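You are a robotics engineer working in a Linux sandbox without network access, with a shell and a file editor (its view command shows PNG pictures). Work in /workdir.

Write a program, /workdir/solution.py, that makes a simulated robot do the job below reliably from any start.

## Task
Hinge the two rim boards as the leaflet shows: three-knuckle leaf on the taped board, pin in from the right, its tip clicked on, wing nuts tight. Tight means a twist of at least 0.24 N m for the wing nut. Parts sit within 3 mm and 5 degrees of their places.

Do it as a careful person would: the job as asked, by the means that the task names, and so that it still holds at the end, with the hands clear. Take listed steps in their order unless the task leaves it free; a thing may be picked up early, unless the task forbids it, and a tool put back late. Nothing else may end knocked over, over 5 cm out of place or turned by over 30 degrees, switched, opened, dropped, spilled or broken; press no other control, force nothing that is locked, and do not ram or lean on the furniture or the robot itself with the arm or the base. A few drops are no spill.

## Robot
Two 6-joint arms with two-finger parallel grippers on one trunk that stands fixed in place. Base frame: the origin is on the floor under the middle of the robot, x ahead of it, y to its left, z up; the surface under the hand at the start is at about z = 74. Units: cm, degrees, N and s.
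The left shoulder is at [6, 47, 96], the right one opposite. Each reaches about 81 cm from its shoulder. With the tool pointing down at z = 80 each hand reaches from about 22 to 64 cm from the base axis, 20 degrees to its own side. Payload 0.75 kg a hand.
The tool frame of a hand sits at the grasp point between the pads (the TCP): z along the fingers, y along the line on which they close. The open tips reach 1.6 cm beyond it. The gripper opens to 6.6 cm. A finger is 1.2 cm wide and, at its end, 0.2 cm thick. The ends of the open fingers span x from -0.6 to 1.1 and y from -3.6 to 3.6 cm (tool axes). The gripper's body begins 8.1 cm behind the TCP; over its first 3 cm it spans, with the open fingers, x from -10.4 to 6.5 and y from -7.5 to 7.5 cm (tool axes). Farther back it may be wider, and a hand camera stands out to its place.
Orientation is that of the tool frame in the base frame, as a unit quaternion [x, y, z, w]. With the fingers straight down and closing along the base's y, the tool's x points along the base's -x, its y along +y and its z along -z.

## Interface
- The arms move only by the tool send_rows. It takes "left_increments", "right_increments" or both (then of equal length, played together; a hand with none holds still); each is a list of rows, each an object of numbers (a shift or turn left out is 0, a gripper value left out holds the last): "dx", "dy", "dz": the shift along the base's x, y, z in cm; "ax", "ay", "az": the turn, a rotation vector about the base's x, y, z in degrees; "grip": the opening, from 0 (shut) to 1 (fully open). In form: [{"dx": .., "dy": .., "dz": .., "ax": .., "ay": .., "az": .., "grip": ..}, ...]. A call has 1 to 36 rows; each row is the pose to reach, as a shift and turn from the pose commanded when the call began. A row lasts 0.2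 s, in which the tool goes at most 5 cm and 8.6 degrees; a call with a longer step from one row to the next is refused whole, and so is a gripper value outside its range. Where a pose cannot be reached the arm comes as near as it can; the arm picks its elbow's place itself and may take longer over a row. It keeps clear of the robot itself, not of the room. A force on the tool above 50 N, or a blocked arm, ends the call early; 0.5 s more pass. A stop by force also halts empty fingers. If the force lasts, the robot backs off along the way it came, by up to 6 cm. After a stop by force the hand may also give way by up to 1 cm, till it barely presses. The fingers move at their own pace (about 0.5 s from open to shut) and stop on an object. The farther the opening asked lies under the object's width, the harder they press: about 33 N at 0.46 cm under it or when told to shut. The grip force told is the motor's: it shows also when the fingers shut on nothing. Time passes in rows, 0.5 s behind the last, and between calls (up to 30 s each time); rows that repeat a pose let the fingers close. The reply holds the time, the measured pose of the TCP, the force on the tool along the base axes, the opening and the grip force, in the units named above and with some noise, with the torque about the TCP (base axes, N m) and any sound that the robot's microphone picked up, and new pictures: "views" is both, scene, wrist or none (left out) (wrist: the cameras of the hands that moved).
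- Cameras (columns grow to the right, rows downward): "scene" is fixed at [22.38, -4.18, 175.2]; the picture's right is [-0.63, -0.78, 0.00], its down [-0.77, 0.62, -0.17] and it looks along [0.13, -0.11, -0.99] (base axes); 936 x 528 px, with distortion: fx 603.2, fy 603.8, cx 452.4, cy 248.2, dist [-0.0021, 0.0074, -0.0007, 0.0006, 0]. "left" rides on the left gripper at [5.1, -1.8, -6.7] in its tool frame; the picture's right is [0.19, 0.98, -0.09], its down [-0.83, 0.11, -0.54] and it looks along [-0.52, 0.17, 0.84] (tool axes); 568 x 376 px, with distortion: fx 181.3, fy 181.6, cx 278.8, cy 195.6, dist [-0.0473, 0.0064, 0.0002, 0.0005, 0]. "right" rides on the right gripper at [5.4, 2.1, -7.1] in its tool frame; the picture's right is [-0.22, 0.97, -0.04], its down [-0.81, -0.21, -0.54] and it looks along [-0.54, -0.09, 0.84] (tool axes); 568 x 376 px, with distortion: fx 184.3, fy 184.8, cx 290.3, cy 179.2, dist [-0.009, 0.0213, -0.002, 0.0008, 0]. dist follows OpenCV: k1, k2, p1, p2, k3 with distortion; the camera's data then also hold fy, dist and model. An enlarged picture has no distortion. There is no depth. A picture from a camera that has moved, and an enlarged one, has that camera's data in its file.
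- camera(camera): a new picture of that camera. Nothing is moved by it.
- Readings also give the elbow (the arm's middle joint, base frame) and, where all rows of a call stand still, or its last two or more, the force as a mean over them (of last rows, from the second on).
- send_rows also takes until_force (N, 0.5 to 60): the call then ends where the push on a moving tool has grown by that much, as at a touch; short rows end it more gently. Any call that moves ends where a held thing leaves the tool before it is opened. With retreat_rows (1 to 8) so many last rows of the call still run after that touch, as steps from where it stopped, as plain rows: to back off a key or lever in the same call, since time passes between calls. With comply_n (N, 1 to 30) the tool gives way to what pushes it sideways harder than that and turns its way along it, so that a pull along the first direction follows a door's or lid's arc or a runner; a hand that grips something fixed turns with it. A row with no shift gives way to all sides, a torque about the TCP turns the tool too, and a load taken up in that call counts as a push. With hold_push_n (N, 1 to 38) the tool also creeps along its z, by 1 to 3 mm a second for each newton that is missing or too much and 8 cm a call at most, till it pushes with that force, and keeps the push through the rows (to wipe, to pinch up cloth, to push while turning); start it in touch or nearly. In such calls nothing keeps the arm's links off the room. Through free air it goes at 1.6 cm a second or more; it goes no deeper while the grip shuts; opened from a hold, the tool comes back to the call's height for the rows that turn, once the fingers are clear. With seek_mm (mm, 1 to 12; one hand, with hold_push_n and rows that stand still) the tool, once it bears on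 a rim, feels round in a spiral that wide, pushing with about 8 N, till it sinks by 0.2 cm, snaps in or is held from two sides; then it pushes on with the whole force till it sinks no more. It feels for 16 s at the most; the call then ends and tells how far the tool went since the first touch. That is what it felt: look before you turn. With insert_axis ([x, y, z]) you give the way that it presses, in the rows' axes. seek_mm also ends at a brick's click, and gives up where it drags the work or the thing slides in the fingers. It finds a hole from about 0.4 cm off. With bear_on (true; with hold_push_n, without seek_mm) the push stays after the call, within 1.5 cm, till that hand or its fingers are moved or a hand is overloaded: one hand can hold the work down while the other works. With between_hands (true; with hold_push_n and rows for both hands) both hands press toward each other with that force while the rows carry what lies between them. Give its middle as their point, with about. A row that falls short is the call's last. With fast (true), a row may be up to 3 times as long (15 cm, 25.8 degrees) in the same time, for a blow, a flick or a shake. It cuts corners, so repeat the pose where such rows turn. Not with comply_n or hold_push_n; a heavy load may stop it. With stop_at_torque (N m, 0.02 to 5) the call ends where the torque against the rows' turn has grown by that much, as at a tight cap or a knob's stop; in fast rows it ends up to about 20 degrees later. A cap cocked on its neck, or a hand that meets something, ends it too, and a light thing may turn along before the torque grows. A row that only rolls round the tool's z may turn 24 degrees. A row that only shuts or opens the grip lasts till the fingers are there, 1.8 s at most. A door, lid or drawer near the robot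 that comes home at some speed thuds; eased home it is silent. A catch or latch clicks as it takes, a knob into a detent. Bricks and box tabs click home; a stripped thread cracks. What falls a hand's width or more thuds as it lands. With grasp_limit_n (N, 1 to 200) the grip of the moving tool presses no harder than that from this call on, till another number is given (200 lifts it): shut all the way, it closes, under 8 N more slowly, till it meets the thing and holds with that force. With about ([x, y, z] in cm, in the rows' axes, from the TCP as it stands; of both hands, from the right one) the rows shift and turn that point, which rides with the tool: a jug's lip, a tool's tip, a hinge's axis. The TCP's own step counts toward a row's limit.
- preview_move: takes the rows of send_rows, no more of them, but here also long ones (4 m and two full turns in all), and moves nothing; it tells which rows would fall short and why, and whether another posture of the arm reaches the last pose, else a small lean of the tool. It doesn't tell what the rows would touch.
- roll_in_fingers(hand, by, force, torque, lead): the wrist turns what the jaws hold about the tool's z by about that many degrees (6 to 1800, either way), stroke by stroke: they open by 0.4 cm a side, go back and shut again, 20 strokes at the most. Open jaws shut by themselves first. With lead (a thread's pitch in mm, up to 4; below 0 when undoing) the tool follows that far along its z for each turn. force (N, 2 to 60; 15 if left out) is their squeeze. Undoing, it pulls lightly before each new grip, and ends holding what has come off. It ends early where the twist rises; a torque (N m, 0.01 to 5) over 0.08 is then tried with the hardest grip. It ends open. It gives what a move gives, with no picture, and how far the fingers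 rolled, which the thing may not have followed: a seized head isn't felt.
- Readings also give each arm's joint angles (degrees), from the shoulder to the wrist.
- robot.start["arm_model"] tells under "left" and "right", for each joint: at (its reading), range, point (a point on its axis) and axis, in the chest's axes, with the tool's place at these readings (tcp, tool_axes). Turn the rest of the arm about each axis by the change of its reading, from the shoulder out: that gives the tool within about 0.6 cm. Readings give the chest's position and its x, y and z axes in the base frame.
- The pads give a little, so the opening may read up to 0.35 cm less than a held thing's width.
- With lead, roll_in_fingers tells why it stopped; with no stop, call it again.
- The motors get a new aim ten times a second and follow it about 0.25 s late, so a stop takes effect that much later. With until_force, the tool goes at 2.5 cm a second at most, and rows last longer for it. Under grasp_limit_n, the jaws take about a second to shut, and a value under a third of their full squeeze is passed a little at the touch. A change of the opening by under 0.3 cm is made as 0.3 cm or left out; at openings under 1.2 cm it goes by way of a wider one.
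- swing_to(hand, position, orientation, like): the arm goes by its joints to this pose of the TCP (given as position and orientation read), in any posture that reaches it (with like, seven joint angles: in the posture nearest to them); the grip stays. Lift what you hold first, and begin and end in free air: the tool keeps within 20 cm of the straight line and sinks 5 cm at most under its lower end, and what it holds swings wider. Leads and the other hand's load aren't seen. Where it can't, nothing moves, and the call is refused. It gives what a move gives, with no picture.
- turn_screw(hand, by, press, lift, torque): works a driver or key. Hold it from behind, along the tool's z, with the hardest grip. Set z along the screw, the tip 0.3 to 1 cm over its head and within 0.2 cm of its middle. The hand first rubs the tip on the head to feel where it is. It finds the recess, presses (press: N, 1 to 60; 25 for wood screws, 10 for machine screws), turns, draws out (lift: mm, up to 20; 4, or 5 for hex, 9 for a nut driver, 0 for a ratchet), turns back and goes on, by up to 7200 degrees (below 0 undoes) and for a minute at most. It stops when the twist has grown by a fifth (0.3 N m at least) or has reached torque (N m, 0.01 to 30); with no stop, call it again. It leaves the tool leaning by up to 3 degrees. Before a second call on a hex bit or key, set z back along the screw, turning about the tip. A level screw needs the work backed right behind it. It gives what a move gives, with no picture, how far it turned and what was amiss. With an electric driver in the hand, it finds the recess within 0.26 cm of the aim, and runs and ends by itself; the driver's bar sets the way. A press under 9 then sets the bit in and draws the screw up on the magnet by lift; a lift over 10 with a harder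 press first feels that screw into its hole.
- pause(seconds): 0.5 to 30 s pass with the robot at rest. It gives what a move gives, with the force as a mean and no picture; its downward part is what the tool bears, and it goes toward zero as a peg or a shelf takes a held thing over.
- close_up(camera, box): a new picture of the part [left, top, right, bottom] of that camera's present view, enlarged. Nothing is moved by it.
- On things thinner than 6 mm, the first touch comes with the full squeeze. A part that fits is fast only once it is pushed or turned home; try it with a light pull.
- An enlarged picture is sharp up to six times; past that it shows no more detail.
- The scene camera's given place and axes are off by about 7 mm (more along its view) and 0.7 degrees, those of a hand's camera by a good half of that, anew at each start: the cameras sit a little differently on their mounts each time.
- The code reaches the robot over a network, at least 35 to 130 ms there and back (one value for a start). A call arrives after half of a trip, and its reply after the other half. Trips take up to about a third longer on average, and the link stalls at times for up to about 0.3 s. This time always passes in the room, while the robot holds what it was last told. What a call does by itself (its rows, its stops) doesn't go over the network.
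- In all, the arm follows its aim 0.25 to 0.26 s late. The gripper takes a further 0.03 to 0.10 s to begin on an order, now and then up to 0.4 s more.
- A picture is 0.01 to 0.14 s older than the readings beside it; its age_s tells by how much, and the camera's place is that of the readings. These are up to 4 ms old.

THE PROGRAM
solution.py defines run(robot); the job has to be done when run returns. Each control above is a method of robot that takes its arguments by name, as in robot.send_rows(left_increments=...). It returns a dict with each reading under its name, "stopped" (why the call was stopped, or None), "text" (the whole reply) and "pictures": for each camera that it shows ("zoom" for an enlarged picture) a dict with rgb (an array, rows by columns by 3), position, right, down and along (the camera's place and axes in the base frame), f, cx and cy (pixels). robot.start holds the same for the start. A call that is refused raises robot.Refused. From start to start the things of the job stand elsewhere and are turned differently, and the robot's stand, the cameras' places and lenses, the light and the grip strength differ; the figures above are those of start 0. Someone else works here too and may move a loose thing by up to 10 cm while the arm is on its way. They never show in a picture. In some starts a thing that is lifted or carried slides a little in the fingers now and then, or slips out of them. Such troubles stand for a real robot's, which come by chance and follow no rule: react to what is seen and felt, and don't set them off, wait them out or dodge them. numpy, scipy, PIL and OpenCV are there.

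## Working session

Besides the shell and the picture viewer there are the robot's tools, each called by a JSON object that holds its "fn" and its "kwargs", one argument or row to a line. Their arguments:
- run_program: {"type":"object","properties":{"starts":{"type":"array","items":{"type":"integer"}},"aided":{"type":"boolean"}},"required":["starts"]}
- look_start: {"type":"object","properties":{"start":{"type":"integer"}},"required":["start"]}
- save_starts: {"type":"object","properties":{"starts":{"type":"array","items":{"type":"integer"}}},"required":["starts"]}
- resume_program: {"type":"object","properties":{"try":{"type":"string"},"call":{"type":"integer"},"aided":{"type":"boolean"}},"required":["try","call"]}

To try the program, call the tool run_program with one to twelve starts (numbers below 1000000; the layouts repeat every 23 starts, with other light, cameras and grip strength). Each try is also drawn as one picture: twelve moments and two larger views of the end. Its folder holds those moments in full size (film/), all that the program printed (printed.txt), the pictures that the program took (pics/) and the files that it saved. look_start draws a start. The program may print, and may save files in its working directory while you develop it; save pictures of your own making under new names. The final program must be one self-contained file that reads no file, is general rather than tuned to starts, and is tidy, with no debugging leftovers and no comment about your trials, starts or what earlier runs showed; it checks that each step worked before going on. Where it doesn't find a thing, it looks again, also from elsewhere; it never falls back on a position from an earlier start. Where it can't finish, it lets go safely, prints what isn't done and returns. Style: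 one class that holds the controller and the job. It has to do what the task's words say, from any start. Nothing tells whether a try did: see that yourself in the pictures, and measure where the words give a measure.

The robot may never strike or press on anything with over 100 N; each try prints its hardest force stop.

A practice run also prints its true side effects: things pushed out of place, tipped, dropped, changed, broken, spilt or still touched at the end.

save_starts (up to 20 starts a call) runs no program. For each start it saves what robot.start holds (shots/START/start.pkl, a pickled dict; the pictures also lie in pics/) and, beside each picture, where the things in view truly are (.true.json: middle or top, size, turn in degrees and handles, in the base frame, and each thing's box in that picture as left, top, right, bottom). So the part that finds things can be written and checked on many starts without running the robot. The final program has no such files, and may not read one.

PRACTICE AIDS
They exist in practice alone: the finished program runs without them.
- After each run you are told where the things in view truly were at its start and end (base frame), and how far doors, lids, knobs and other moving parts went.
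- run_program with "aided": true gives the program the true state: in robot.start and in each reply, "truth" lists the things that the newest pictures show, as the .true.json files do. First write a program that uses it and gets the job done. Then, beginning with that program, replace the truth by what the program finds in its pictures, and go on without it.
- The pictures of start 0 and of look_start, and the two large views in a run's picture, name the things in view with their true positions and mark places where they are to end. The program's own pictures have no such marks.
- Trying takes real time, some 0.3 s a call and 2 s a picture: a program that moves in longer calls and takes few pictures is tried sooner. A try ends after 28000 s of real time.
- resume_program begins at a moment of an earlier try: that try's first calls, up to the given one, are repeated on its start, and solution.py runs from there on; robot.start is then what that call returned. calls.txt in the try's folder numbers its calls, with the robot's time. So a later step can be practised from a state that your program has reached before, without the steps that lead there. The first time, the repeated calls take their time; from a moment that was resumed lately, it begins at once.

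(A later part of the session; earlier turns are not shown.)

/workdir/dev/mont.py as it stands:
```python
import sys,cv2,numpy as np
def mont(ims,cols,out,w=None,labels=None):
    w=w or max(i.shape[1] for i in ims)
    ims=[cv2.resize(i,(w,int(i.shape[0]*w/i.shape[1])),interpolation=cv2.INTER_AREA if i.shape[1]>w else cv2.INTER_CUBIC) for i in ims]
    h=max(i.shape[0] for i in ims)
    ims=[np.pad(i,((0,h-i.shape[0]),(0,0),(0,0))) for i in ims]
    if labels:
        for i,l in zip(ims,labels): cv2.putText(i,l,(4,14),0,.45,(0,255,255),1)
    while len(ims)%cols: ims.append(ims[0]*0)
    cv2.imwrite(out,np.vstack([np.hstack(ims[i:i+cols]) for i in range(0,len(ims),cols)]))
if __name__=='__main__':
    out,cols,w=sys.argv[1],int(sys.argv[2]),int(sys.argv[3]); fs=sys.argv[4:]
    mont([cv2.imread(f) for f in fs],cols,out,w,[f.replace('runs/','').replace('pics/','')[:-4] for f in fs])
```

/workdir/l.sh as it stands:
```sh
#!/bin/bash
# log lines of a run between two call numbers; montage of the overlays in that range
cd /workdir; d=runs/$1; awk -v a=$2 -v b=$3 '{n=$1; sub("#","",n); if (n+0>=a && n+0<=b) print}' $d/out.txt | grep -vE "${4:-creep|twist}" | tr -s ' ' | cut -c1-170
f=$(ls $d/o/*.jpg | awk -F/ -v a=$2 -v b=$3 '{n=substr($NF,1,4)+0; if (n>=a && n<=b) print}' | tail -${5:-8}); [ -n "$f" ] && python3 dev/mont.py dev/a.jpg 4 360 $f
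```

```bash
cd /workdir && cat src/80_fit.py
```

```text
    # ------------------------------------------------------------ the leaves

    def offer_leaf(self, arm, place, rest):
        """Lower the held leaf over its two studs; True if both have entered their holes."""
        top = STUD_HEIGHT * self.size
        holes = self.size * box([STUD_X], (-STUD_Y, STUD_Y), [0])
        board = self.locate_board(arm)
        goal = board @ place @ inv(arm.load.hold)
        point = apply(arm.load.hold, holes.mean(axis=0))
        self.ease_down(arm, shift(z=top) @ goal, point, 0.3)
        self.creep(arm, apply(goal, point) + rest * UP, point, -UP, top)
        if self.check_load(arm):
            if apply(inv(board) @ self.load_pose(arm), holes)[:, 2].max() < top - 0.2:
                return True
        self.rise(arm, 2)
        return False

    def fit_leaf(self, kind):
        """The two-knuckle leaf is let go above its seat, where the fingers meet the other one."""
        place, rest = (turn(), 0.1) if kind == "leaf3" else (turn(z=180), 0.5 * self.size)
        seat = self.board @ place
        arm = self.deliver(kind, [shift(z=rest + 0.1) @ seat], (3.1 - rest) * UP,
                           lambda arm: self.offer_leaf(arm, place, rest),
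                           lambda arm, grip: 1.5 * (grip[0, 0] > 0.5))
        leaf = self.let_go(arm, 0.6)
        self.rise(arm)
        self.grip(arm, OPEN)
        leaf.pose, support = self.locate(arm, leaf, [(self.middle(kind, seat), 6)],
                                         (0.15, 0.15, 0.15, 3, 3, 2), [seat, leaf.pose])
        if support > 0.45 and norm(gap(seat, leaf.pose) / [0.5, 0.5, 0.35, 4, 4, 4]) < 1:
            self.fitted.append(leaf)
            return True
        self.loose.insert(0, leaf)
        return False

    # ------------------------------------------------------------ the pin and its tip

    def offer_pin(self, arm):
        """Feed the held pin into the knuckles; it is drawn back if it does not get half way."""
        length = PIN_LENGTH * self.size
        end = self.sight_hinge(arm, -1)
        mouth, way = end[:3, 3], end[:3, 2]
        self.check_pin(arm, end)
        goal, point = self.aligned(arm, end), apply(arm.load.hold, (0, 0, length))
        for lead in (2.4, 0.9):
            self.glide(arm, shift(*-(length + lead) * way) @ goal, 0.1)
        if self.creep(arm, mouth + way, point, way, give=0.8) < 0.4:
            for aside in ((0, 0), (0, 0.1), (0, -0.1), (0.12, 0), (-0.12, 0)):
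                short = self.creep(arm, apply(end, (*aside, length)), point, way, 4, 0.35, 1.3)
                log('pin short', short)  # DEV
                if short < 5 or not self.holding(arm):
                    return True
                self.creep(arm, mouth + (length - short - 0.6) * way, point, -way, 1, 0.3, 2)
            self.creep(arm, mouth, point, -way, 1, 0.4, 2.5)
        self.glide(arm, shift(*-(length + 2.4) * way) @ goal, 0.1)
        return False

    def fit_pin(self):
        """Put the pin in from the right, and push its head home with the fingers if need be."""
        seat = self.axis_end(self.board, -1)
        away = UP - (PIN_LENGTH * self.size + 2.4) * seat[:3, 2]
        arm = self.deliver("pin", [shift(z=-0.3) @ seat], away, self.offer_pin, lambda arm, grip:
                           6 * (arm is self.left) + 2 * (grip[2, 0] > 0) + 2 * abs(grip[2, 2] - 0.4))
        pin = self.let_go(arm, 0.6)
        self.rise(arm)
        self.grip(arm, OPEN)
        for _ in range(4):
            if not self.locate_cap(arm, pin):
                break
            log('standoff', self.standoff(pin))  # DEV
            if self.standoff(pin) < 0.4:
                self.fitted.append(pin)
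                return True
            arm = self.right
            self.park(self.left)
            self.bear_on(arm, pin, 1.3)
            self.withdraw(arm)
        self.loose.insert(0, pin)
        return False

    def offer_tip(self, arm):
        """Slip the held tip over the pin's point; a free right hand backs the pin's head."""
        if arm is self.left and self.right.bearing is None:
            self.bear_on(self.right, self.fitted[2])
        end = self.sight_hinge(arm, 1)
        mouth, way = end[:3, 3], end[:3, 2]
        goal = self.aligned(arm, end)
        for lead in (3.2, 2.2):
            self.glide(arm, shift(*-lead * way) @ goal, 0.1)
        short = self.creep(arm, mouth - 0.1 * way, arm.load.hold[:3, 3], way, give=0.9)
        log('tip short', short)  # DEV
        if short < 0.8 * self.size and self.width(arm) > 0.12:
            return True
        self.glide(arm, shift(*-3.2 * way) @ goal, 0.1)
        return False

    def bear_on(self, arm, part, give=0.55):
        """Bring the shut fingers up against the outer end of the pin's head or of its tip."""
        poses, costs = push_poses()
        end = self.cap_seat(part) @ shift(z=-CAP_LENGTH * self.size)
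        ready = end @ shift(z=-0.8) @ poses
        own_side = arm.side * apply(inv(self.board) @ ready, hand_points(0)[1])[..., 1]
        self.chart(without=part)
        costs = costs + self.pose_costs(arm, shift(z=-0.15) @ ready, 0, 3 * UP)
        costs[own_side.min(axis=1) < 2] = np.inf
        if np.isinf(costs.min()):
            raise RuntimeError(f"the {arm.name} hand does not reach the end of the pin")
        push = poses[costs.argmin()]
        log('bear', arm.name, costs.min(), inv(push)[:3, 3], inv(push)[:3, 2])  # DEV
        self.chart()
        self.travel(arm, shift(z=3) @ ready[costs.argmin()], grip=OPEN)
        lead = 0.7 if self.locate_cap(arm, part) else 2.2
        x, y, out = apply(inv(end) @ part.pose, (0, 0, -CAP_LENGTH * self.size))
        arm.bearing = inv(push)[:3, 3]
        self.grip(arm, 0)
        self.lower(arm, end @ shift(x, y, out - lead) @ push, arm.bearing, 0.1)
        short = self.creep(arm, apply(end, (x, y, 0.15)), arm.bearing, end[:3, 2], give=give)
        part.pose = self.cap_seat(part) @ shift(z=min(0, 0.15 - short))

    def withdraw(self, arm):
        """Take a hand that bears on an end of the pin away from it."""
        if arm.bearing is not None:
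            arm.bearing = None
            self.glide(arm, shift(*0.6 * arm.side * self.board[:3, 1]) @ self.tool(arm), 0.1)
            self.rise(arm)
            self.grip(arm, OPEN)

    def squeeze(self):
        """Press head and tip together between the hands, ever harder; True once they snap."""
        across = self.board[:3, 1]
        ways = np.array([-arm.side * across for arm in self.arms])
        gains = []
        for arm in self.arms:
            self.take_aim(arm)
            slopes = jacobian(arm.shoulder, self.joints(arm) + arm.errors[:6], arm.bearing)
            gains.append(np.degrees(slopes[:3]) / 100 / STIFFNESS)

        def places():
            return np.array([apply(self.tool(arm), arm.bearing) for arm in self.arms])

        def press(forces, rows):
            paths = [np.linspace(arm.aim, arm.aim + force @ gain, rows + 1)[1:]
                     for arm, force, gain in zip(self.arms, forces, gains)]
            return self.play(list(zip(self.arms, paths)))

        start, total, self.heard = places(), 0 * ways, ""
        for _ in range(20):
            drift = places() - start
            log('squeeze', total @ across, *drift @ self.board[:3, :3], *[(np.array(self.state[h + '_force']) @ self.board[:3, :3]).round() for h in HANDS])  # DEV
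            drift -= np.outer(drift @ across, across)
            left, right = (-way @ self.state[hand + "_force"] for hand, way in zip(HANDS, ways))
            if "snap" in self.heard or norm(drift, axis=1).max() > 0.6 or max(left, right) > 42:
                break
            more = 2 * ways * [[1], [right < left + 5]] - 8 * drift
            total += more
            if not press(more, 2):
                return "snap" in self.heard
        press(-total, 10)
        return "snap" in self.heard

    def fit_tip(self):
        seat, pin = self.axis_end(self.board, 1), self.fitted[2]
        arm = self.deliver("tip", [shift(z=-0.25) @ seat], UP - 3.2 * seat[:3, 2], self.offer_tip,
                           lambda arm, grip: 6 if arm is self.right else 30 * max(0, 0.45 - grip[2, 2]))
        snapped = False
        if arm is self.left:
            arm.bearing = arm.load.hold[:3, 3]
            snapped = self.squeeze()
            arm.bearing = None
        tip = self.let_go(arm, 0.6)
        self.rise(arm)
        self.grip(arm, OPEN)
        self.withdraw(self.right)
        self.fitted.append(tip)
        for _ in range(6):
            if snapped or not self.locate_cap(arm, tip):
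                break
            self.park(self.right)
            self.bear_on(self.left, tip)
            self.bear_on(self.right, pin)
            snapped, arm = self.squeeze(), self.left
            self.withdraw(self.left)
            self.withdraw(self.right)
            if self.locate_cap(self.left, tip) and self.locate_cap(self.right, pin):
                log('ends', norm((tip.pose - pin.pose)[:3, 3]) - 2 * HINGE_END * self.size)  # DEV
                snapped |= norm((tip.pose - pin.pose)[:3, 3]) < 2 * HINGE_END * self.size + 0.15
        if not snapped:
            self.loose.insert(0, self.fitted.pop())
        return snapped

    # ------------------------------------------------------------ the wing nuts

    def offer_nut(self, arm, stud):
        """Set the held nut on a stud and start its thread; True if it then bears a pull.

        The hand turns about the line from its wrist to the nut, so the arm's big joints rest.
        """
        top = self.locate_board(arm, (apply(self.board, stud), 2.5)) @ shift(*stud)
        point, goal = arm.load.hold[:3, 3], self.aligned(arm, top)
        line = (point + HAND * UP) / norm(point + HAND * UP)
        sweep = min(400 / np.clip(angle(goal[:3, 2], -UP), 10, 25),
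                    2 * (175 - abs(self.solve(arm, goal)[5])))

        def swivel(degrees):
            return shift(*point) @ turn(*degrees * line) @ shift(*-point)

        self.ease_down(arm, goal @ swivel(-sweep / 2), point, 0.3)
        log('nut on', (self.load_pose(arm) - top)[:3, 3], self.state[arm.name + '_force'])  # DEV
        self.take_aim(arm)
        start = forward(arm.shoulder, arm.aim)
        self.play([(arm, [inverse(arm.shoulder, start @ swivel(by)) for by in np.linspace(0, sweep, 12)])])
        rest = apply(self.tool(arm), point)
        self.settle(arm, rest + 0.3 * UP, point, (0.1, 0.1, 0.05), 3)
        log('nut pull', sweep, rest - top[:3, 3], apply(self.tool(arm), point)[2] - rest[2], self.state[arm.name + '_force'])  # DEV
        if self.holding(arm) and apply(self.tool(arm), point)[2] < rest[2] + 0.13:
            self.follow(arm, [self.joints(arm)])
            return True
        self.rise(arm, 1.5)
        return False

    def fork_for(self, nut):
        """The arm that comes most upright over a nut, and its tool's pose about the nut's seat."""
        for tilt, arm in product(range(0, 37, 2), sorted(self.arms, key=lambda arm: arm.parked)):
            height = 1.05 * self.size + 0.009 * tilt
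            pose = pointing(height * UP, heading(nut.pose[:3, 3] - arm.shoulder), tilt) @ shift(z=-1.07)
            poses = np.array([shift(*nut.pose[:3, 3] + lift * UP) @ pose for lift in (-1, 2)])
            if joint_room(inverse(arm.shoulder, poses) - arm.errors[:6]).min() > 4 + 4 * arm.parked:
                log('fork', arm.name, tilt)  # DEV
                return arm, pose
        raise RuntimeError("a wing nut is out of reach for turning")

    def roll(self, arm, to, rate=22, **options):
        """Turn the wrist alone, by at most rate degrees a row."""
        self.take_aim(arm)
        by = to - arm.aim[5]
        path = list(np.linspace(arm.aim, arm.aim + by * ROLL, int(abs(by) / rate) + 2)[1:])
        return self.play([(arm, path + path[-1:])], **options)

    def twist(self, arm):
        """Turn the wrist on in small steps; True once the nut withstands the full twist."""
        self.take_aim(arm)
        for _ in range(24):
            if arm.aim[5] > JOINT_HIGH[5] or not self.roll(arm, arm.aim[5] + 1.6):
                break
            torque = -self.tool(arm)[:3, 2] @ self.state[arm.name + "_torque"]
            log('  twist', self.joints(arm)[5], arm.aim[5] - self.joints(arm)[5], torque)  # DEV
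            if torque > TIGHT:
                return True
        return False

    def drive_nut(self, nut):
        """Run a started nut down by half turns, with the fingers astride it; True when tight."""
        arm, pose = self.fork_for(nut)
        seated, bias = self.board[2, 3] + PLATE * self.size, np.zeros(3)
        wide, snug = FORK_WIDE * self.size, FORK_SNUG * self.size

        def move(*lifts):
            spots = [nut.pose[:3, 3] + lift * UP for lift in lifts]
            route = np.array([self.solve(arm, shift(*spot + bias) @ pose) for spot in spots])
            route[:, 5] = self.joints(arm)[5]
            self.follow(arm, route, 0.15, grip=wide)
            return spots[-1] + (pose - self.tool(arm))[:3, 3]

        self.park(self.other(arm))
        self.travel(arm, shift(*nut.pose[:3, 3] + 2.4 * UP) @ pose, grip=OPEN)
        smooth, total = False, 0
        for stroke in range(30):
            if (not smooth or stroke % 4 == 1) and self.locate_nut(arm, nut) is None:
                self.grip(arm, OPEN)
                if self.locate_nut(arm, nut) is None:
                    return False
            wings = self.joints(arm)[5] + heading(nut.pose[:3, 1] @ self.tool(arm)[:3, :3])
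            start = wrapped(wings + 75, 180) - 75
            self.roll(arm, start, grip=wide)
            miss = move(1.4, 1, 0.6, 0.3, 0)
            smooth, tight = miss[2] > -0.45, False
            if smooth:
                bias = (bias + 0.6 * miss).clip(-0.3, 0.3)
                free = (nut.pose[2, 3] - seated - 0.17) / PITCH * 360 > 158 - start - FORK_PLAY
                smooth = self.roll(arm, 158, 15 if free else 3, stop_at_torque=0.25, grip=snug)
                tight, smooth = not smooth and self.twist(arm), smooth and free
                turned = max(0, self.joints(arm)[5] - start - FORK_PLAY)
                total += turned; log('stroke', stroke, smooth, round(start), round(total), miss, nut.pose[2, 3] - seated, -self.tool(arm)[:3, 2] @ self.state[arm.name + "_torque"])  # DEV
                nut.pose = nut.pose @ turn(z=-turned)
                nut.pose[2, 3] = max(seated, nut.pose[2, 3] - PITCH * turned / 360)
                self.roll(arm, start + turned, grip=wide)
            move(0.7, 1.4, 2)
            if tight:
                height = self.locate_nut(arm, nut)
                log('tight at', height)  # DEV
                if height is not None and height < PLATE * self.size + 0.3:
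                    return True
        raise RuntimeError("a wing nut does not run down its stud")

    def fit_nut(self, x, y):
        stud = self.size * np.array([x, y, STUD_HEIGHT])
        seats = [self.board @ shift(*stud) @ turn(z=yaw) for yaw in range(0, 360, 15)]
        arm = self.deliver("nut", seats, 2 * UP, lambda arm: self.offer_nut(arm, stud),
                           lambda arm, grip: np.interp(angle(grip[:3, 2], -UP), (20, 41), (0, 4), right=np.inf))
        nut = self.let_go(arm)
        nut.pose = shift(*apply(self.board, stud)) @ turn(z=heading(nut.pose[:, 0]))
        self.rise(arm)
        self.fitted.append(nut)
        self.chart()
        if self.drive_nut(nut):
            return True
        self.fitted.pop()
        self.survey()
        return False
```

```bash
cd /workdir && cat src/50_find.py src/55_locate.py
```

```text
    def align_scene(self):
        """Correct the scene camera's place, so that it agrees with the hands about the boards."""
        for arm in self.arms:
            self.park(arm)
        view, seen, _, support = self.sight_board(None, True)
        if support > 0.45:
            seen = self.refit([view], self.shapes["board"], shift(*seen[:3, 3])
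                              @ turn(z=heading(seen[:, 0])), [1, 1, 1, 0.01, 0.01, 1])[0]
            self.scene_pose = self.board @ inv(seen) @ self.scene_pose
        self.table = self.board[2, 3] - BOARD[2] * self.size

    # ------------------------------------------------------------ finding the parts

    def middle(self, kind, pose):
        corners = corners_of(self.shapes[kind])
        return apply(pose, (corners.min(axis=0) + corners.max(axis=0)) / 2)

    def over_board(self, spot, margin):
        return (np.abs(apply(inv(self.board), spot)) < BOARD * self.size + margin)[:2].all()

    def like_table(self, rgb):
        light = np.log((rgb.sum(axis=-1) + 10) / (self.table_colour.sum() + 10))
        alike = norm(hue(rgb) - hue(self.table_colour), axis=-1) < 0.16 + 0.12 * np.abs(light)
        return alike & (light < 0.55) & (light > -0.9)

    def map_table(self, views, hidden_cells):
        """Mark the cells in which pictures by one camera show the bare table."""
        grid = GRID + UP * self.table
        x, y, _ = np.moveaxis(apply(inv(self.board), grid), 2, 0)
        around = (x > -19) & (x < 9) & (np.abs(y) < 20) & ((np.abs(y) > 9) | (x < -12))
        tops = [(image, covered & ~hidden_cells)
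                for image, covered in (from_above(view, grid, CELL) for view in views)]
        colours = [image[covered & around] for image, covered in tops]
        if sum(map(len, colours)):
            self.table_colour = np.median(np.vstack(colours), axis=0)
            for image, covered in tops:
                self.bare |= covered & self.like_table(image) & (norm(edge_field(image), axis=2) < 0.3)

    def likeness(self, view, kind, pose):
        """How well the colour within an outline suits the part, from -1 to 1."""
        colour = colour_of(view, self.shapes[kind], pose)
        brassy = (-hue(colour).sum() - 0.9) / 0.4
        dark = (110 - colour.mean()) / 30
        return np.clip({"pin": brassy, "tip": brassy, "nut": -brassy}.get(kind, min(dark, -brassy)), -1, 1)

    def candidates(self, view, kind, spot, radius, keep):
        """Places near a spot where a part may lie, by its outline and its colours."""
        step, cell, lifts = {"nut": (12, 0.12, [0]), "tip": (15, 0.12, [0]),
                             "pin": (4, 0.2, [0.7])}.get(kind, (6, 0.22, [1.8, 0]))
        found, back = [], inv(self.board)
        levels = [self.table + lift for lift in lifts]
        if (self.loose or self.fitted) and self.over_board(spot, radius / 2):
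            levels.append(self.board[2, 3] + 0.1)
        for level, stance in product(levels, stances(kind, self.size)):
            poses = [shift(*spot[:2], level) @ turn(z=yaw) @ stance for yaw in range(0, 360, step)]
            for score, pose in search(view, self.shapes[kind], poses, radius, cell, keep):
                middle, aloft = self.middle(kind, pose), level > self.board[2, 3]
                (x, y, _), = seen = apply(back, [middle])
                covered = hidden(seen, (back @ view.pose)[:3, 3], self.shapes["board"].solids[:1], 0)[0]
                if covered or aloft != self.over_board(middle, 0) or not -30 < x < 13 + 7 * (abs(y) > 12):
                    continue
                merit = self.likeness(view, kind, pose)
                if kind in ("pin", "tip"):
                    alone = lookup(self.bare, ring(2.3, 0) + apply(pose, (0, 0, -0.9))).mean()
                    merit = min(merit, 2 * alone - 0.7 * (kind == "tip"))
                found.append(SimpleNamespace(kind=kind, pose=pose, score=score + 0.15 * merit))
        return sorted(found, key=lambda part: -part.score)

    def survey(self):
        """Map the table anew with all three cameras, and look for the parts that are missing."""
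        for arm in self.arms:
            self.park(arm)
        shots = [(self.photo(None, spot, 18), spot)
                 for spot in box((36, 60), (-40, -16, 8, 32), [self.table])]
        shade = [self.shaded(arm, self.joints(arm), GRID + UP * self.table) for arm in self.arms]
        self.bare[:] = False
        self.map_table([view for view, _ in shots], shade[0] | shade[1])
        for arm in self.arms:
            views = []
            for x, y in ((3, 24), (-15, 19), (-17, 2), (0, 8)):
                spot = apply(self.board, (x, arm.side * y, 0))[:2] + self.random.uniform(-2, 2, 2)
                spot = np.r_[spot, self.table]
                if self.look_at(arm, spot, 17):
                    views.append(self.photo(arm, spot, 16))
                    shots.append((views[-1], spot))
            self.map_table(views, np.False_)
            self.park(arm)
        missing = {kind: count - sum(part.kind == kind for part in self.loose + self.fitted)
                   for kind, (count, _) in KIT.items()}
        found = {kind: [part for view, spot in shots for part in self.candidates(view, kind, spot, 13, 10)]
                 for kind in KIT if missing[kind] > 0}
        for kind, parts in found.items():
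            for part in sorted(parts, key=lambda part: -part.score):
                if missing[kind] and part.score > KIT[kind][1] and not self.explained(part):
                    self.loose.append(part)
                    missing[kind] -= 1
        log('SURVEY', [(p.kind, round(float(p.score), 2), *self.middle(p.kind, p.pose)[:2].round().tolist()) for p in self.loose])  # DEV
        self.chart()

    def explained(self, part):
        """Whether a candidate is where another part lies, or where a close look found none."""
        middle, small = self.middle(part.kind, part.pose), part.kind in ("nut", "tip")
        for other in self.loose + self.fitted[2 * small:]:
            if lookup(grown(footprint(apply(other.pose, corners_of(self.shapes[other.kind]))), 0.4),
                      middle):
                return True
        return any(kind == part.kind and norm((spot - middle)[:2]) < (1 if small else 3)
                   for kind, spot in self.ghosts)

    def chart(self, without=None, leeway=0.0):
        """Heights that the fingers must clear, and the wider ones for the hand and for travel."""
        clutter = ~self.bare
        heights = np.full(clutter.shape, self.table, np.float32)
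        things = self.loose + self.fitted + [SimpleNamespace(kind="board", pose=self.board)]
        for thing in things:
            shape = self.shapes[thing.kind]
            clutter &= ~grown(footprint(apply(thing.pose, corners_of(shape))),
                              1.4 + leeway * (thing is without))
            for body in shape.solids if thing is not without else ():
                heights = np.maximum(heights, roof(thing.pose, *body))
        clutter = grown(~grown(~clutter, 0.6), 0.6)
        behind = apply(inv(self.board), GRID)[..., 0] - 11
        self.heights = np.maximum(heights, np.float32(self.table + 2.0 * clutter))
        tall = np.float32(self.table + clutter * np.clip(3.2 + 2 * behind, 3.2, 16))
        self.ceiling = grown(np.maximum(heights, tall), 1.6) + 0.9

    def find(self, kind):
        for attempt in range(4):
            known = [part for part in self.loose if part.kind == kind]
            if known:
                return known[0]
            if attempt == 1:
                self.ghosts = []
            if attempt < 3:
                self.survey()
        raise RuntimeError(f"no loose {NAMES[kind]} was found")

    def forget(self, part):
        self.loose = [other for other in self.loose if other is not part]

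    def viewpoints(self, arm, spot, distances):
        """Poses in which a hand's camera sees a spot, their costs, and the rays to the camera."""
        bearing = heading(spot - arm.shoulder)
        poses = np.array([pointing(spot, bearing + swing, tilt, roll) @ shift(-x * distance, 0, -distance)
                          for swing, tilt, roll, x, distance in product(
                              (0, -25, 25), range(0, 61, 10), range(-150, 181, 30), (0, 0.3), distances)])
        rays = apply(poses, [arm.mount[:3, 3]])[:, 0] - spot
        return poses, self.pose_costs(arm, poses, OPEN, UP), rays

    def look_at(self, arm, spot, distance):
        """Point an open hand at a spot, so that its camera sees it from above."""
        poses, costs, rays = self.viewpoints(arm, spot, [distance])
        costs += 3 * norm(rays[:, :2], axis=1) / np.abs(rays[:, 2]) + self.random.uniform(0, 0.5, len(costs))
        if np.isinf(costs.min()):
            return False
        self.park(self.other(arm))
        return self.travel(arm, poses[costs.argmin()], grip=OPEN)

    def sight(self, arm, part, radius):
        """Measure where a loose part lies, looking up to radius from where it was."""
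        extent = norm(np.ptp(corners_of(self.shapes[part.kind]), axis=0)) / 2
        view = self.photo(arm, self.middle(part.kind, part.pose), extent + radius + 0.5)
        support, pose = self.recognise(view, part, radius)
        log('sight', part.kind, support, gap(part.pose, pose), 'h', pose[2, 3] - self.table, pose[2, :3], self.likeness(view, part.kind, pose)); show(view, [(self.shapes[part.kind], pose)], part.kind)  # DEV
        if support > 0.52:
            part.pose, part.rolled = self.resting(part.kind, pose, view), abs(pose[2, 1]) > 0.12
        return support > 0.52

    def recognise(self, view, part, radius):
        """The best fit of a part near its last pose, level or else leaning: support and pose."""
        kind, shape = part.kind, self.shapes[part.kind]

        def rated(guess, *settings):
            pose, _, support = self.refit([view], shape, guess, *settings)
            if kind == "pin":
                support = min(support, self.refit([view], self.shapes["tip"], pose, [0.05] * 6, (4, 3))[2])
            return support, spun_like(kind, pose, part.pose)

        guesses = [part.pose] + [pose for _, pose in search(view, shape, [
            nudged(part.pose, np.r_[0, 0, 0, 0, 0, yaw]) for yaw in (0, -4, 4)], radius, 0.1)]
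        guesses += [other.pose for other
                    in self.candidates(view, kind, self.middle(kind, part.pose), radius, 2)[:3]]
        variants = {"nut": (turn(z=-18), turn(z=18)), "pin": (shift(z=-0.3), shift(z=0.3))}.get(kind, ())
        fits = [rated(guess @ variant, [0.3, 0.3, 0.3, 3, 3, 8])
                for guess in guesses for variant in (turn(), *variants)]
        centre = shift(*self.middle(kind, turn()))
        for attempt in range(48):
            fits.sort(key=lambda fit: -fit[0])
            if fits[0][0] > 0.7:
                break
            lean = self.random.normal(0, [0.15, 0.15, 0.3, 14, 14, 5])
            guess = nudged(fits[attempt % 2][1] @ centre, lean) @ inv(centre)
            fit = rated(guess, [0.5, 0.5, 0.5, 10, 10, 10], (24, 16, 10, 6, 4, 3, 3))
            if -0.5 < apply(fit[1], corners_of(shape))[:, 2].min() - self.table < 5.5:
                fits.append(fit)
        return max(fits, key=lambda fit: fit[0])

    def resting(self, kind, pose, view):
        """A seen pose set down on the surface under it, along the line of sight."""
        if kind not in ("nut", "tip"):
            return pose
        lowest = apply(pose, corners_of(self.shapes[kind]))[:, 2].min()
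        ray = pose[:3, 3] - view.pose[:3, 3]
        for level in (self.table, self.board[2, 3]):
            if abs(level - lowest) < 0.45:
                pose = shift(*0.7 * ray * (level - lowest) / ray[2]) @ pose
        if abs(pose[2, 2]) < 0.7:
            pose = pose @ turn(z=wrapped(heading(pose[2, :2]), 180))
        return pose

    # ------------------------------------------------------------ looking at the hinge

    def locate(self, arm, part, spots, spread, guesses=None):
        """Refit the boards or a part on them to pictures round (spot, radius) pairs."""
        shape = self.shapes[part.kind]
        others = [(other.kind, other.pose) for other in self.fitted if other.pose is not part.pose]
        others += [(hand.load.kind, self.load_pose(hand)) for hand in self.arms if hand.load]
        extent = norm(np.ptp(corners_of(shape), axis=0))
        shots = [(self.photo(arm, spot, radius), int(150 * max(extent / radius, 1.5)))
                 for spot, radius in spots]
        for view, _ in shots:
            view.blockers += [(self.shapes[kind], inv(view.pose) @ pose, 0.04) for kind, pose in others]
        fits = []
        for guess in guesses or [part.pose]:
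            items = [(view, shape, lambda x, back=inv(view.pose): back @ nudged(guess, x), count)
                     for view, count in shots]
            change, _, support = fit_edges(items, spread, (16, 10, 6, 4, 4, 4))
            fits.append((nudged(guess, change), support.max()))
        pose, support = max(fits, key=lambda fit: fit[1]); log('locate', part.kind, gap(part.pose, pose), support); [show(i[0], [(shape, pose)], 'loc') for i in items]  # DEV
        return max(fits, key=lambda fit: fit[1])

    def locate_board(self, arm, *spots):
        board = SimpleNamespace(kind="board", pose=self.board)
        return self.locate(arm, board, [(self.board[:3, 3], 13), *spots], (0.15, 0.15, 0.1, 0.3, 0.3, 0.5))[0]

    def axis_end(self, leaf, side):
        """The left (1) or right (-1) end of a leaf's hinge axis, z pointing into the knuckles."""
        return leaf @ shift(0, side * HINGE_END * self.size, AXIS_HEIGHT * self.size) @ turn(x=90 * side)

    def sight_hinge(self, arm, side):
        leaf = self.fitted[0]
        spots = [(self.middle("leaf3", leaf.pose), 6), (self.axis_end(leaf.pose, side)[:3, 3], 2.5)]
        end = self.axis_end(self.locate(arm, leaf, spots, (0.15, 0.15, 0.1, 0.3, 0.3, 1))[0], side)
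        end[:3, :3] = self.axis_end(self.board, side)[:3, :3]
        return end

    def cap_seat(self, part):
        return self.axis_end(self.fitted[0].pose, 1 if part.kind == "tip" else -1)

    def standoff(self, part):
        """How far the pin's head or its tip stands out from the knuckles."""
        return -(inv(self.cap_seat(part)) @ part.pose)[2, 3]

    def locate_cap(self, arm, part):
        """Find the pin's head or its tip on the hinge's axis; False if it is not seen."""
        end, last = self.cap_seat(part), self.standoff(part)
        guesses = [end @ shift(z=-out) for out in np.arange(max(0, last - 1.6), abs(last) + 2.1, 0.2)]
        pose, support = self.locate(
            arm, SimpleNamespace(kind="tip", pose=part.pose), [(apply(end, (0, 0, -1.3 - last)), 3)],
            (0.15, 0.2, 0.08, 2, 2, 3), guesses)
        if support > 0.5:
            part.pose = pose
        return support > 0.5

    def check_pin(self, arm, end):
        """Measure the held pin with both cameras: its own hand sees little of its far point."""
        helper, pose = self.other(arm), self.load_pose(arm)
        spot = apply(pose, (0, 0, PIN_LENGTH * self.size - 1.5))
        poses, costs, rays = self.viewpoints(helper, spot, (13, 18, 25))
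        centres, radii = arm_balls(arm.shoulder, self.joints(arm))
        hand = apply(poses, np.vstack(hand_points(OPEN)))
        costs[(norm(hand[:, :, None] - centres, axis=3) - radii).min(axis=(1, 2)) < 4] = np.inf
        lengths = norm(rays, axis=1)
        costs += (6 * rays[:, 2] + 3 * np.abs(rays @ end[:3, 2])) / lengths + lengths / 12
        if np.isfinite(costs.min()) and self.travel(helper, poses[costs.argmin()], grip=OPEN):
            offset = (end - self.sight_hinge(helper, -1))[:3, 3]
            views = [self.photo(arm, self.middle("pin", pose), 6.5), self.photo(helper, spot, 3.5)]
            views[1].pose = shift(*offset) @ views[1].pose
            fits = [self.refit(views, self.shapes["pin"], nudged(pose, np.r_[0, 0, 0, dip * self.tool(arm)[:3, 1]]),
                               [0.05] * 3 + [2] * 3) for dip in np.arange(-9, 9.1, 1.5)]
            seen, _, support = max(fits, key=lambda fit: fit[2])
            log('pin check', support, offset, rays[costs.argmin()], gap(pose, seen)); [show(v, [(self.shapes['pin'], seen)], 'pin') for v in views]  # DEV
            if support > 0.5:
                arm.load.hold = inv(self.tool(arm)) @ seen
        self.park(helper)

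    def locate_nut(self, arm, nut):
        """Find how a nut on its stud is turned; gives its height over the boards, if it is there."""
        guesses = [nut.pose @ turn(z=yaw) for yaw in range(0, 180, 15)]
        pose, support = self.locate(arm, nut, [(self.middle("nut", nut.pose), 2.6)],
                                    (0.15, 0.15, 0.2, 2, 2, 10), guesses)
        if support < 0.4 or norm((pose - nut.pose)[:2, 3]) > 0.5 or angle(pose[:3, 2], UP) > 10:
            return None
        nut.pose = shift(*pose[:2, 3], nut.pose[2, 3]) @ turn(z=heading(pose[:, 0]))
        return pose[2, 3] - self.board[2, 3]
```

```bash
cd /workdir && cat src/20_shapes.py; cat mk.sh
```

```text
# ---------------------------------------------------------------- shapes
# Dimensions are those of a kit of size 1; the size of the kit at hand is measured.
# Board frame: origin on the top at the middle of the seam, x towards the tape, z up.

BOARD = np.array([10.9, 6.95, 3.7])
STUD_X, STUD_Y, STUD_HEIGHT = 3.38, 2.87, 0.95
PLATE = 0.27
AXIS_HEIGHT = 0.87
HINGE_END = 4.35
PIN_LENGTH = 10.0
CAP_LENGTH, CAP_RADIUS = 1.78, 0.735
NUT_SPAN, PITCH = 3.2, 0.1
OPEN = 6.6
FORK_WIDE, FORK_SNUG, FORK_PLAY = 1.9, 1.3, 32  # openings round a nut's hub, and the free turn
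FINGER_END = np.array([0.34, 0.0, 1.57])
NAMES = {"leaf3": "three-knuckle leaf", "leaf2": "two-knuckle leaf", "pin": "pin",
         "tip": "pin tip", "nut": "wing nut"}
# Each kind of part, how many there are, and the least score at which one counts as seen.
KIT = {"leaf3": (1, 0.4), "leaf2": (1, 0.4), "pin": (1, 0.55), "nut": (4, 0.45), "tip": (1, 0.55)}
REGRIP = 4.0  # what a put-down costs in a plan
TIGHT = 0.7  # N m as read: well above the 0.24 asked for, since the reading includes friction


def solid(points):
    """A convex body: its corners and its face planes."""
    hull = ConvexHull(points)
    return hull.points[hull.vertices], np.unique(hull.equations.round(6), axis=0)


def box(xs, ys, zs):
    return np.array([(x, y, z) for x in xs for y in ys for z in zs], float)


def ring(radius, z, centre=(0.0, 0.0)):
    a = np.linspace(0, 2 * np.pi, 33)
    return np.c_[centre[0] + radius * np.cos(a), centre[1] + radius * np.sin(a), np.full(33, z)]


def lathe(profile, centre=(0.0, 0.0)):
    """Corners of the body that (radius, z) pairs make when spun about z."""
    return np.vstack([ring(radius, z, centre) for radius, z in profile])


def make_shape(size, bodies, marks=(), point=np.inf):
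    """Convex bodies, whose silhouettes show, and lines that show on their faces.

    The outline beyond the height point is short but telling, and gets more weight.
    """
    return SimpleNamespace(solids=[solid(size * body) for body in bodies], point=size * point,
                           marks=[size * np.array(mark, float) for mark in marks])


def board_shape(size):
    length, width, height = BOARD
    studs = [lathe([(0.29, 0), (0.29, STUD_HEIGHT - 0.07), (0.22, STUD_HEIGHT)], (x, y))
             for x in (-STUD_X, STUD_X) for y in (-STUD_Y, STUD_Y)]
    block = np.vstack([box((-length, length), (-width, width), (-height, -0.1)),
                       box((0.1 - length, length - 0.1), (0.1 - width, width - 0.1), [0])])
    lines = [[(x, 0.2 - width, 0), (x, width - 0.2, 0)] for x in (-0.11, 0.11, 8.075, 10.23)]
    return make_shape(size, [block] + studs, lines)


def leaf_shape(size, knuckles):
    """Origin under the middle of the hinge axis, the plate towards x."""
    barrel = apply(shift(z=AXIS_HEIGHT) @ turn(x=90), lathe([(0.6, -0.81), (0.6, 0.81)]))
    bodies = [box((0.72, 4.95), (-4.37, 4.37), (0, PLATE))]
    for y in (np.arange(knuckles) - (knuckles - 1) / 2) * 3.53:
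        web = box((0.4, 0.8), (-0.81, 0.81), (0.05, 0.45))
        bodies.append(np.vstack([barrel, web]) + (0, y, 0))
    return make_shape(size, bodies, [ring(0.35, PLATE, (STUD_X, y)) for y in (-STUD_Y, STUD_Y)])


def cap_body():
    return lathe([(CAP_RADIUS, 0), (CAP_RADIUS, -1.47), (0.48, -CAP_LENGTH)])


def pin_shape(size):
    """Origin under the head, z towards the point."""
    shaft = lathe([(0.285, 0), (0.285, PIN_LENGTH - 0.52), (0.215, PIN_LENGTH - 0.15),
                   (0.11, PIN_LENGTH)])
    return make_shape(size, [cap_body(), shaft], point=PIN_LENGTH - 0.6)


def tip_shape(size):
    """Origin in the mouth of the bore, z out of it."""
    return make_shape(size, [cap_body()])


def nut_shape(size):
    """Origin in the middle of the seat, z up the bore, the wings along y."""
    edge = [(0.5, 0.12), (0.79, 0.12), (1.57, 0.9), (1.59, 1.49), (1.54, 1.67), (1.375, 1.77),
            (1.12, 1.775), (0.95, 1.68), (0.5, 0.96)]
    wing = np.array([(x, y, z) for x in (-0.14, 0.14) for y, z in edge])
    hub = lathe([(0.635, 0), (0.54, 0.92)])
    return make_shape(size, [hub, wing, wing * (1, -1, 1)], [ring(0.33, 0), ring(0.33, 0.92)])


def finger_shape(width):
    """Both fingers at an opening, in the tool's frame."""
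    root = [(1.72, 0.66, -5), (-2.56, 0.66, -5), (2.12, 3.08, -5), (-2.0, 3.08, -5)]
    finger = np.vstack([box((-0.17, 0.84), (0, 0.18), [FINGER_END[2]]), root]) + (0, width / 2, 0)
    return make_shape(1, [finger, finger * (1, -1, 1)])


def stances(kind, size):
    """The ways a part rests on a level surface, with its middle over the origin."""
    if kind == "nut":
        poses = [shift(-0.8, 0, 0.635) @ turn(y=90), np.eye(4)]
    elif kind == "tip":
        poses = [shift(CAP_LENGTH / 2, 0, CAP_RADIUS) @ turn(y=90), turn(y=180)]
    elif kind == "pin":
        poses = [shift(-4, 0, CAP_RADIUS) @ turn(y=92)]
    else:
        poses = [shift(-2.2)]
    return [shift(*pose[:3, 3] * (size - 1)) @ pose for pose in poses]


def spins(kind):
    """Turns of a part that leave it looking the same."""
    return np.array([turn(z=z) for z in range(0, 360, 12 if kind in ("pin", "tip") else 360)])


def spun_like(kind, pose, other):
    """Of the poses in which a part looks the same, the one nearest to another pose."""
    m = pose[:3, :3].T @ other[:3, :3]
    period = {"pin": 0.1, "tip": 0.1, "nut": 180}.get(kind, 360)
    return pose @ turn(z=period * round(heading((m[0, 0] + m[1, 1], m[1, 0] - m[0, 1])) / period))


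def corners_of(shape):
    return np.vstack([corners for corners, _ in shape.solids])


def grips_for(kind, size):
    """Ways to hold a part: the tool's poses in the part's frame, the widths, and costs."""
    rows = []

    def add(centre, frame, width, leans, bites, cost=0.0):
        for lean, flip, (aside, depth) in product(leans, (0, 180), bites):
            pose = (shift(*size * np.array(centre)) @ frame @ turn(y=180 + lean) @ turn(z=flip)
                    @ shift(*(aside, 0, depth) - FINGER_END))
            rows.append((pose, width * size, cost + 0.5 * abs(aside) + 0.5 * (bites[0][1] - depth)))

    if kind == "nut":
        add((0, 0, 1.2), turn(), NUT_SPAN, range(-130, 131, 10),
            [(0, 0.7), (0, 0.4), (0.3, 0.3), (-0.3, 0.3)])
        add((0, 0, 0.55), turn(x=90), 1.15, np.r_[-120:-59:15, 60:121:15], [(0, 0.25)], 1.5)
    elif kind in ("pin", "tip"):
        add((0, 0, -0.95), turn(), 2 * CAP_RADIUS, range(50, 181 if kind == "tip" else 136, 5),
            [(0, 0.45), (0, 0.3)])
        if kind == "tip":
            add((0, 0, -0.95), turn(), 2 * CAP_RADIUS, range(135, 161, 5), [(0, 0.1)], 1.0)
    else:
        leans = np.arange(-45, 46, 7.5)
        if kind == "leaf3":
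            add((0, 0, AXIS_HEIGHT), turn(), 1.62, leans, [(0, 0.1)])
        else:
            add((0, 0, AXIS_HEIGHT), turn(), 5.15, leans, [(0, -0.17)])
        for y, cant in product([0] if kind == "leaf3" else [-1.765, 1.765], (0, -15, -30, -42)):
            add((0, y, AXIS_HEIGHT), turn(y=cant) @ turn(z=90), 1.2, range(-30, 31, 15),
                [(0, 0.5)], 12.0)
    poses, widths, costs = map(np.array, zip(*rows))
    return SimpleNamespace(poses=poses, widths=widths, costs=costs)


def push_poses():
    """Tool poses in which a side of the shut fingers bears on the origin along z, and costs."""
    faces = ((0, 11, (0.98, 0)), (180, 20, (-0.42, 0)), (-90, 24, (0.28, 0.49)), (90, 24, (0.28, -0.49)))
    rows = [(spin @ turn(y=270 + slope + lean) @ turn(z=roll + skew) @ shift(-x, -y, -0.87),
             (lean / 10) ** 2 + (skew / 12) ** 2)
            for spin, (roll, slope, (x, y)), lean, skew
            in product(spins("tip"), faces, (-6, 0, 6, 12), (-12, 0, 12))]
    return map(np.array, zip(*rows))


def hand_points(width):
    """Outermost points of the fingers, for one or many openings, and of the hand's body."""
    finger = np.vstack([box((-0.17, 0.84), (0, 0.2), [1.57]), box((-0.75, 1.15), [0.9], [0]),
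                        box((-1.5, 1.55), [1.75], [-2]), box((-2.6, 2.1), [3.1], [-5])])
    finger = finger + np.multiply.outer(width, [[0, 0.5, 0]])
    body = np.vstack([box((-10.4, -6), (-2.5, 2.5), [-8.8]), box((-3, 3), (-7.5, 7.5), [-8.1]),
                      box([6.5], (-3, 3), [-6]), box((-4, 4), (-4, 4), [-18])])
    return np.concatenate([finger, finger * (1, -1, 1)], axis=-2), body
#!/bin/bash
# development build: sources + wrapper + experiment read from stdin
cd /workdir; cat src/*.py dev/wrap.py - > solution.py; python3 -m py_compile solution.py
```

```bash
cd /workdir && ./l.sh 035_start1 0 2000 "creep|twist" 8 | head -120
```

```text
#400 sight nut 0.962 [ 0.16 -0.06 0.02 0.41 -1.18 -0.98] h 0.668 [-1. 0.01 0.02] 1.0
#400 plan nut 7.249 right 3.275 48.935 None
#403 sight nut 0.856 [ 0.1 0.03 -0.08 0.17 1.36 -0.24] h 0.577 [-1. -0. -0.01] 0.8
#413 at grip [ 0.18 0.09 0.06 -0.24 -0.72 0.37]
#416 load nut 3.19 0.906 [-0.01 0.04 0.07 -0.34 0.61 -0.6 ]
#419 load nut 3.19 0.877 [ 0.06 -0.01 0. -0.45 -0.15 -0.17]
#421 locate board [ 0.02 -0.01 0.01 -0.07 -0.06 0.07] 0.963
 #432 ['stopped in row 2 (right hand): the held thing left the tool; the commanded pose is now the measured one']
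#436 nut on [-0.01 -0.17 -0.06] [4.6, 2.7, 1.6]
#440 nut pull 16.0 [-0.1 -0.32 -0.26] 0.243 [-3.6, -3.0, -3.3]
#441 OFFER FAILED nut
#442 UNLOAD nut 0.0
#470 SURVEY [('nut', 0.79, 40.0, -10.0), ('nut', 0.79, 39.0, -22.0), ('nut', 0.76, 30.0, -12.0), ('nut', 0.66, 50.0, 1.0)]
#472 sight nut 0.957 [ 0.05 -0.02 0.04 0.05 0.07 2.71] h 0.692 [-1. -0. 0.] 1.0
#472 plan nut 13.942 right 1.177 0.057 (array([ 35.11, -17.41, 75.02]), 90, 0)
#474 sight nut 0.819 [ 0.02 -0.04 0.01 0.46 -0.71 0.37] h 0.67 [-1. -0. -0.01] 1.0
#486 at grip [ 0.28 0.1 0.96 3.34 -3.22 -0.53]
#487 LOST AT PICK 0.0 1.177
#492 sight nut 0.958 [-0.02 0.04 0.05 -0.02 0.78 -0.33] h 0.705 [-1. -0. 0.] 1.0
#492 plan nut 14.055 right 1.177 0.011 (array([ 35.11, -17.41, 75.02]), 90, 0)
#494 sight nut 0.81 [-0. -0.04 -0.01 0.63 -0.42 0.48] h 0.659 [-1. -0.01 -0.01] 1.0
#506 at grip [ 0.28 -0.01 0.78 2.62 -2.53 -0.78]
#507 LOST AT PICK 0.0 1.177
#512 sight nut 0.833 [ 0.25 0.53 -0.1 17.64 3.85 -0.24] h 0.552 [-0.95 -0.31 -0.02] 1.0
#512 plan nut 14.792 right 1.177 15.063 (array([ 44.59, -16.61, 75.02]), 90, 15)
#514 sight nut 0.834 [ -0.02 -0.07 0.04 -16.16 -3.31 -0.07] h 0.676 [-0.96 0.28 -0.01] 1.0
#529 at grip [ 0.27 0.18 0.43 6.44 -7.27 -0.01]
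#532 load nut 0.84 0.835 [ 0.05 0.17 0.05 2.76 11.99 -2.67]
#535 at drop [ -0.23 -0.14 -0.08 -14.54 9.64 1.29]
#540 sight nut 0.859 [ 0.05 -0.04 -0.39 18.22 -8.99 -2.02] h 0.18 [-1. -0.06 0.03] 1.0
#540 plan nut inf left 3.275 41.621 None
#568 SURVEY [('nut', 0.79, 39.0, -22.0), ('nut', 0.76, 30.0, -12.0), ('nut', 0.66, 50.0, 1.0), ('nut', 1.0, 44.0, -17.0)]
#570 sight nut 0.943 [-0.02 -0.15 -0.06 -0.23 0.88 -3.72] h 0.589 [-1. 0. 0.02] 1.0
#570 plan nut 8.433 right 3.275 19.128 (array([36.91, -2.42, 78.27]), 10, 60)
#572 sight nut 0.875 [-0. 0.03 -0.05 0.04 1.68 0.46] h 0.58 [-1. 0. 0.04] 1.0
#577 at grip [-0.02 -0.01 0.01 0.19 -0.09 0.16]
#580 load nut 3.19 0.73 [-0.04 -0. 0.12 0.29 -2.15 -0.54]
#584 at drop [ 0.06 0.05 -0.08 0.42 -2.17 0.07]
#589 sight nut 0.73 [-0.04 -0.15 -0.79 -0.91 -8.91 0.29] h 3.022 [ 0.01 -0.06 1. ] 0.842
#589 plan nut 2.228 left 3.275 20.812 None
#592 sight nut 0.231 [ -0.33 -0.24 1.78 -40.7 -60.57 -62.88] h 4.801 [ 0.91 -0.24 0.34] 1.0
#595 sight nut 0.472 [ 0.02 2.22 -0.23 4.42 89.69 -18.31] h 2.795 [-0.99 0.12 0.03] 0.926
#598 sight nut 0.488 [ 1.64 1.48 0.48 -47.23 -13.9 10.04] h 3.501 [-0.06 -0.79 0.61] -0.496
#598 GHOST nut [36.9 -2.47 78.3 ]
#627 SURVEY [('nut', 0.76, 30.0, -12.0), ('nut', 0.66, 50.0, 1.0), ('nut', 1.0, 44.0, -17.0), ('nut', 0.6, 38.0, 0.0)]
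#629 sight nut 0.957 [ 0.15 -0.12 -0.13 -2.38 0.64 -0.73] h 0.522 [-1. -0.02 0.04] 1.0
#629 plan nut 7.202 right 3.275 47.926 None
#631 sight nut 0.845 [ 0.02 -0.1 -0.08 1.95 0.81 0.23] h 0.529 [-1. -0. -0.] 0.865
#635 at grip [ 0.06 0.05 0.03 -0. -0.08 0.05]
#638 load nut 3.19 0.853 [-0.04 0.04 0.1 -0.58 -0.27 0.03]
#640 load nut 3.19 0.825 [-0.04 -0. 0.04 -0.34 -0.47 -0.27]
#642 locate board [ 0.02 -0.03 -0.02 -0.03 0.02 -0.05] 0.95
 REFUSED send_rows row 1 steps farther than a row can; nothing moved
Traceback (most recent call last):
 File "solution.py", line 1875, in run
 self.assemble()
 ~~~~~~~~~~~~~^^
 File "solution.py", line 1866, in assemble
 if not any(step() for _ in range(4)):
 ~~~^^^^^^^^^^^^^^^^^^^^^^^^^^
 File "solution.py", line 1866, in <genexpr>
 if not any(step() for _ in range(4)):
 ~~~~^^
 File "solution.py", line 1855, in <lambda>
 steps.append((f"{row} {hand} wing nut tight", lambda x=x, y=y: self.fit_nut(x, y)))
 ~~~~~~~~~~~~^^^^^^
 File "solution.py", line 1833, in fit_nut
 arm = self.deliver("nut", seats, 2 * UP, lambda arm: self.offer_nut(arm, stud),
 File "solution.py", line 1527, in deliver
 if offer(arm):
 ~~~~~^^^^^
 File "solution.py", line 1833, in <lambda>
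 arm = self.deliver("nut", seats, 2 * UP, lambda arm: self.offer_nut(arm, stud),
 ~~~~~~~~~~~~~~^^^^^^^^^^^
 File "solution.py", line 1742, in offer_nut
 self.ease_down(arm, goal @ swivel(-sweep / 2), point, 0.3)
 ~~~~~~~~~~~~~~^^^^^^^^^^^^^^^^^^^^^^^^^^^^^^^^^^^^^^^^^^^^
 File "solution.py", line 1377, in ease_down
 self.settle(arm, apply(goal, point) + height * UP, point, (0.045, 0.045, 0.1), tries)
 ~~~~~~~~~~~^^^^^^^^^^^^^^^^^^^^^^^^^^^^^^^^^^^^^^^^^^^^^^^^^^^^^^^^^^^^^^^^^^^^^^^^^^
 File "solution.py", line 738, in settle
 if not self.trim(arm, miss * min(1, 0.6 / norm(miss)), point, within):
 ~~~~~~~~~^^^^^^^^^^^^^^^^^^^^^^^^^^^^^^^^^^^^^^^^^^^^^^^^^^^^^
 File "solution.py", line 729, in trim
 return self.play([(arm, [aim] * 2)])
 ~~~~~~~~~^^^^^^^^^^^^^^^^^^^^
 File "solution.py", line 1938, in play
 r=_play(self,moves,grip,**o)
 File "solution.py", line 653, in play
 self.state = self.robot.send_rows(**rows, **options)
 ~~~~~~~~~~~~~~~~~~~~^^^^^^^^^^^^^^^^^^^
 File "solution.py", line 1896, in f
 try: o=getattr(s._r,name)(**kw)
 ~~~~~~~~~~~~~~~~~~^^^^^^
Refused: row 1 steps farther than a row can; nothing moved
Stopped: row 1 steps farther than a row can; nothing moved.
Not done: far left wing nut tight; far right wing nut tight; near left wing nut tight; near right wing nut tight
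#656 at drop [ 0.08 -0.01 0.2 0.18 -0.04 -0.1 ]
#660 END 4 t 1198.5 real 359
```

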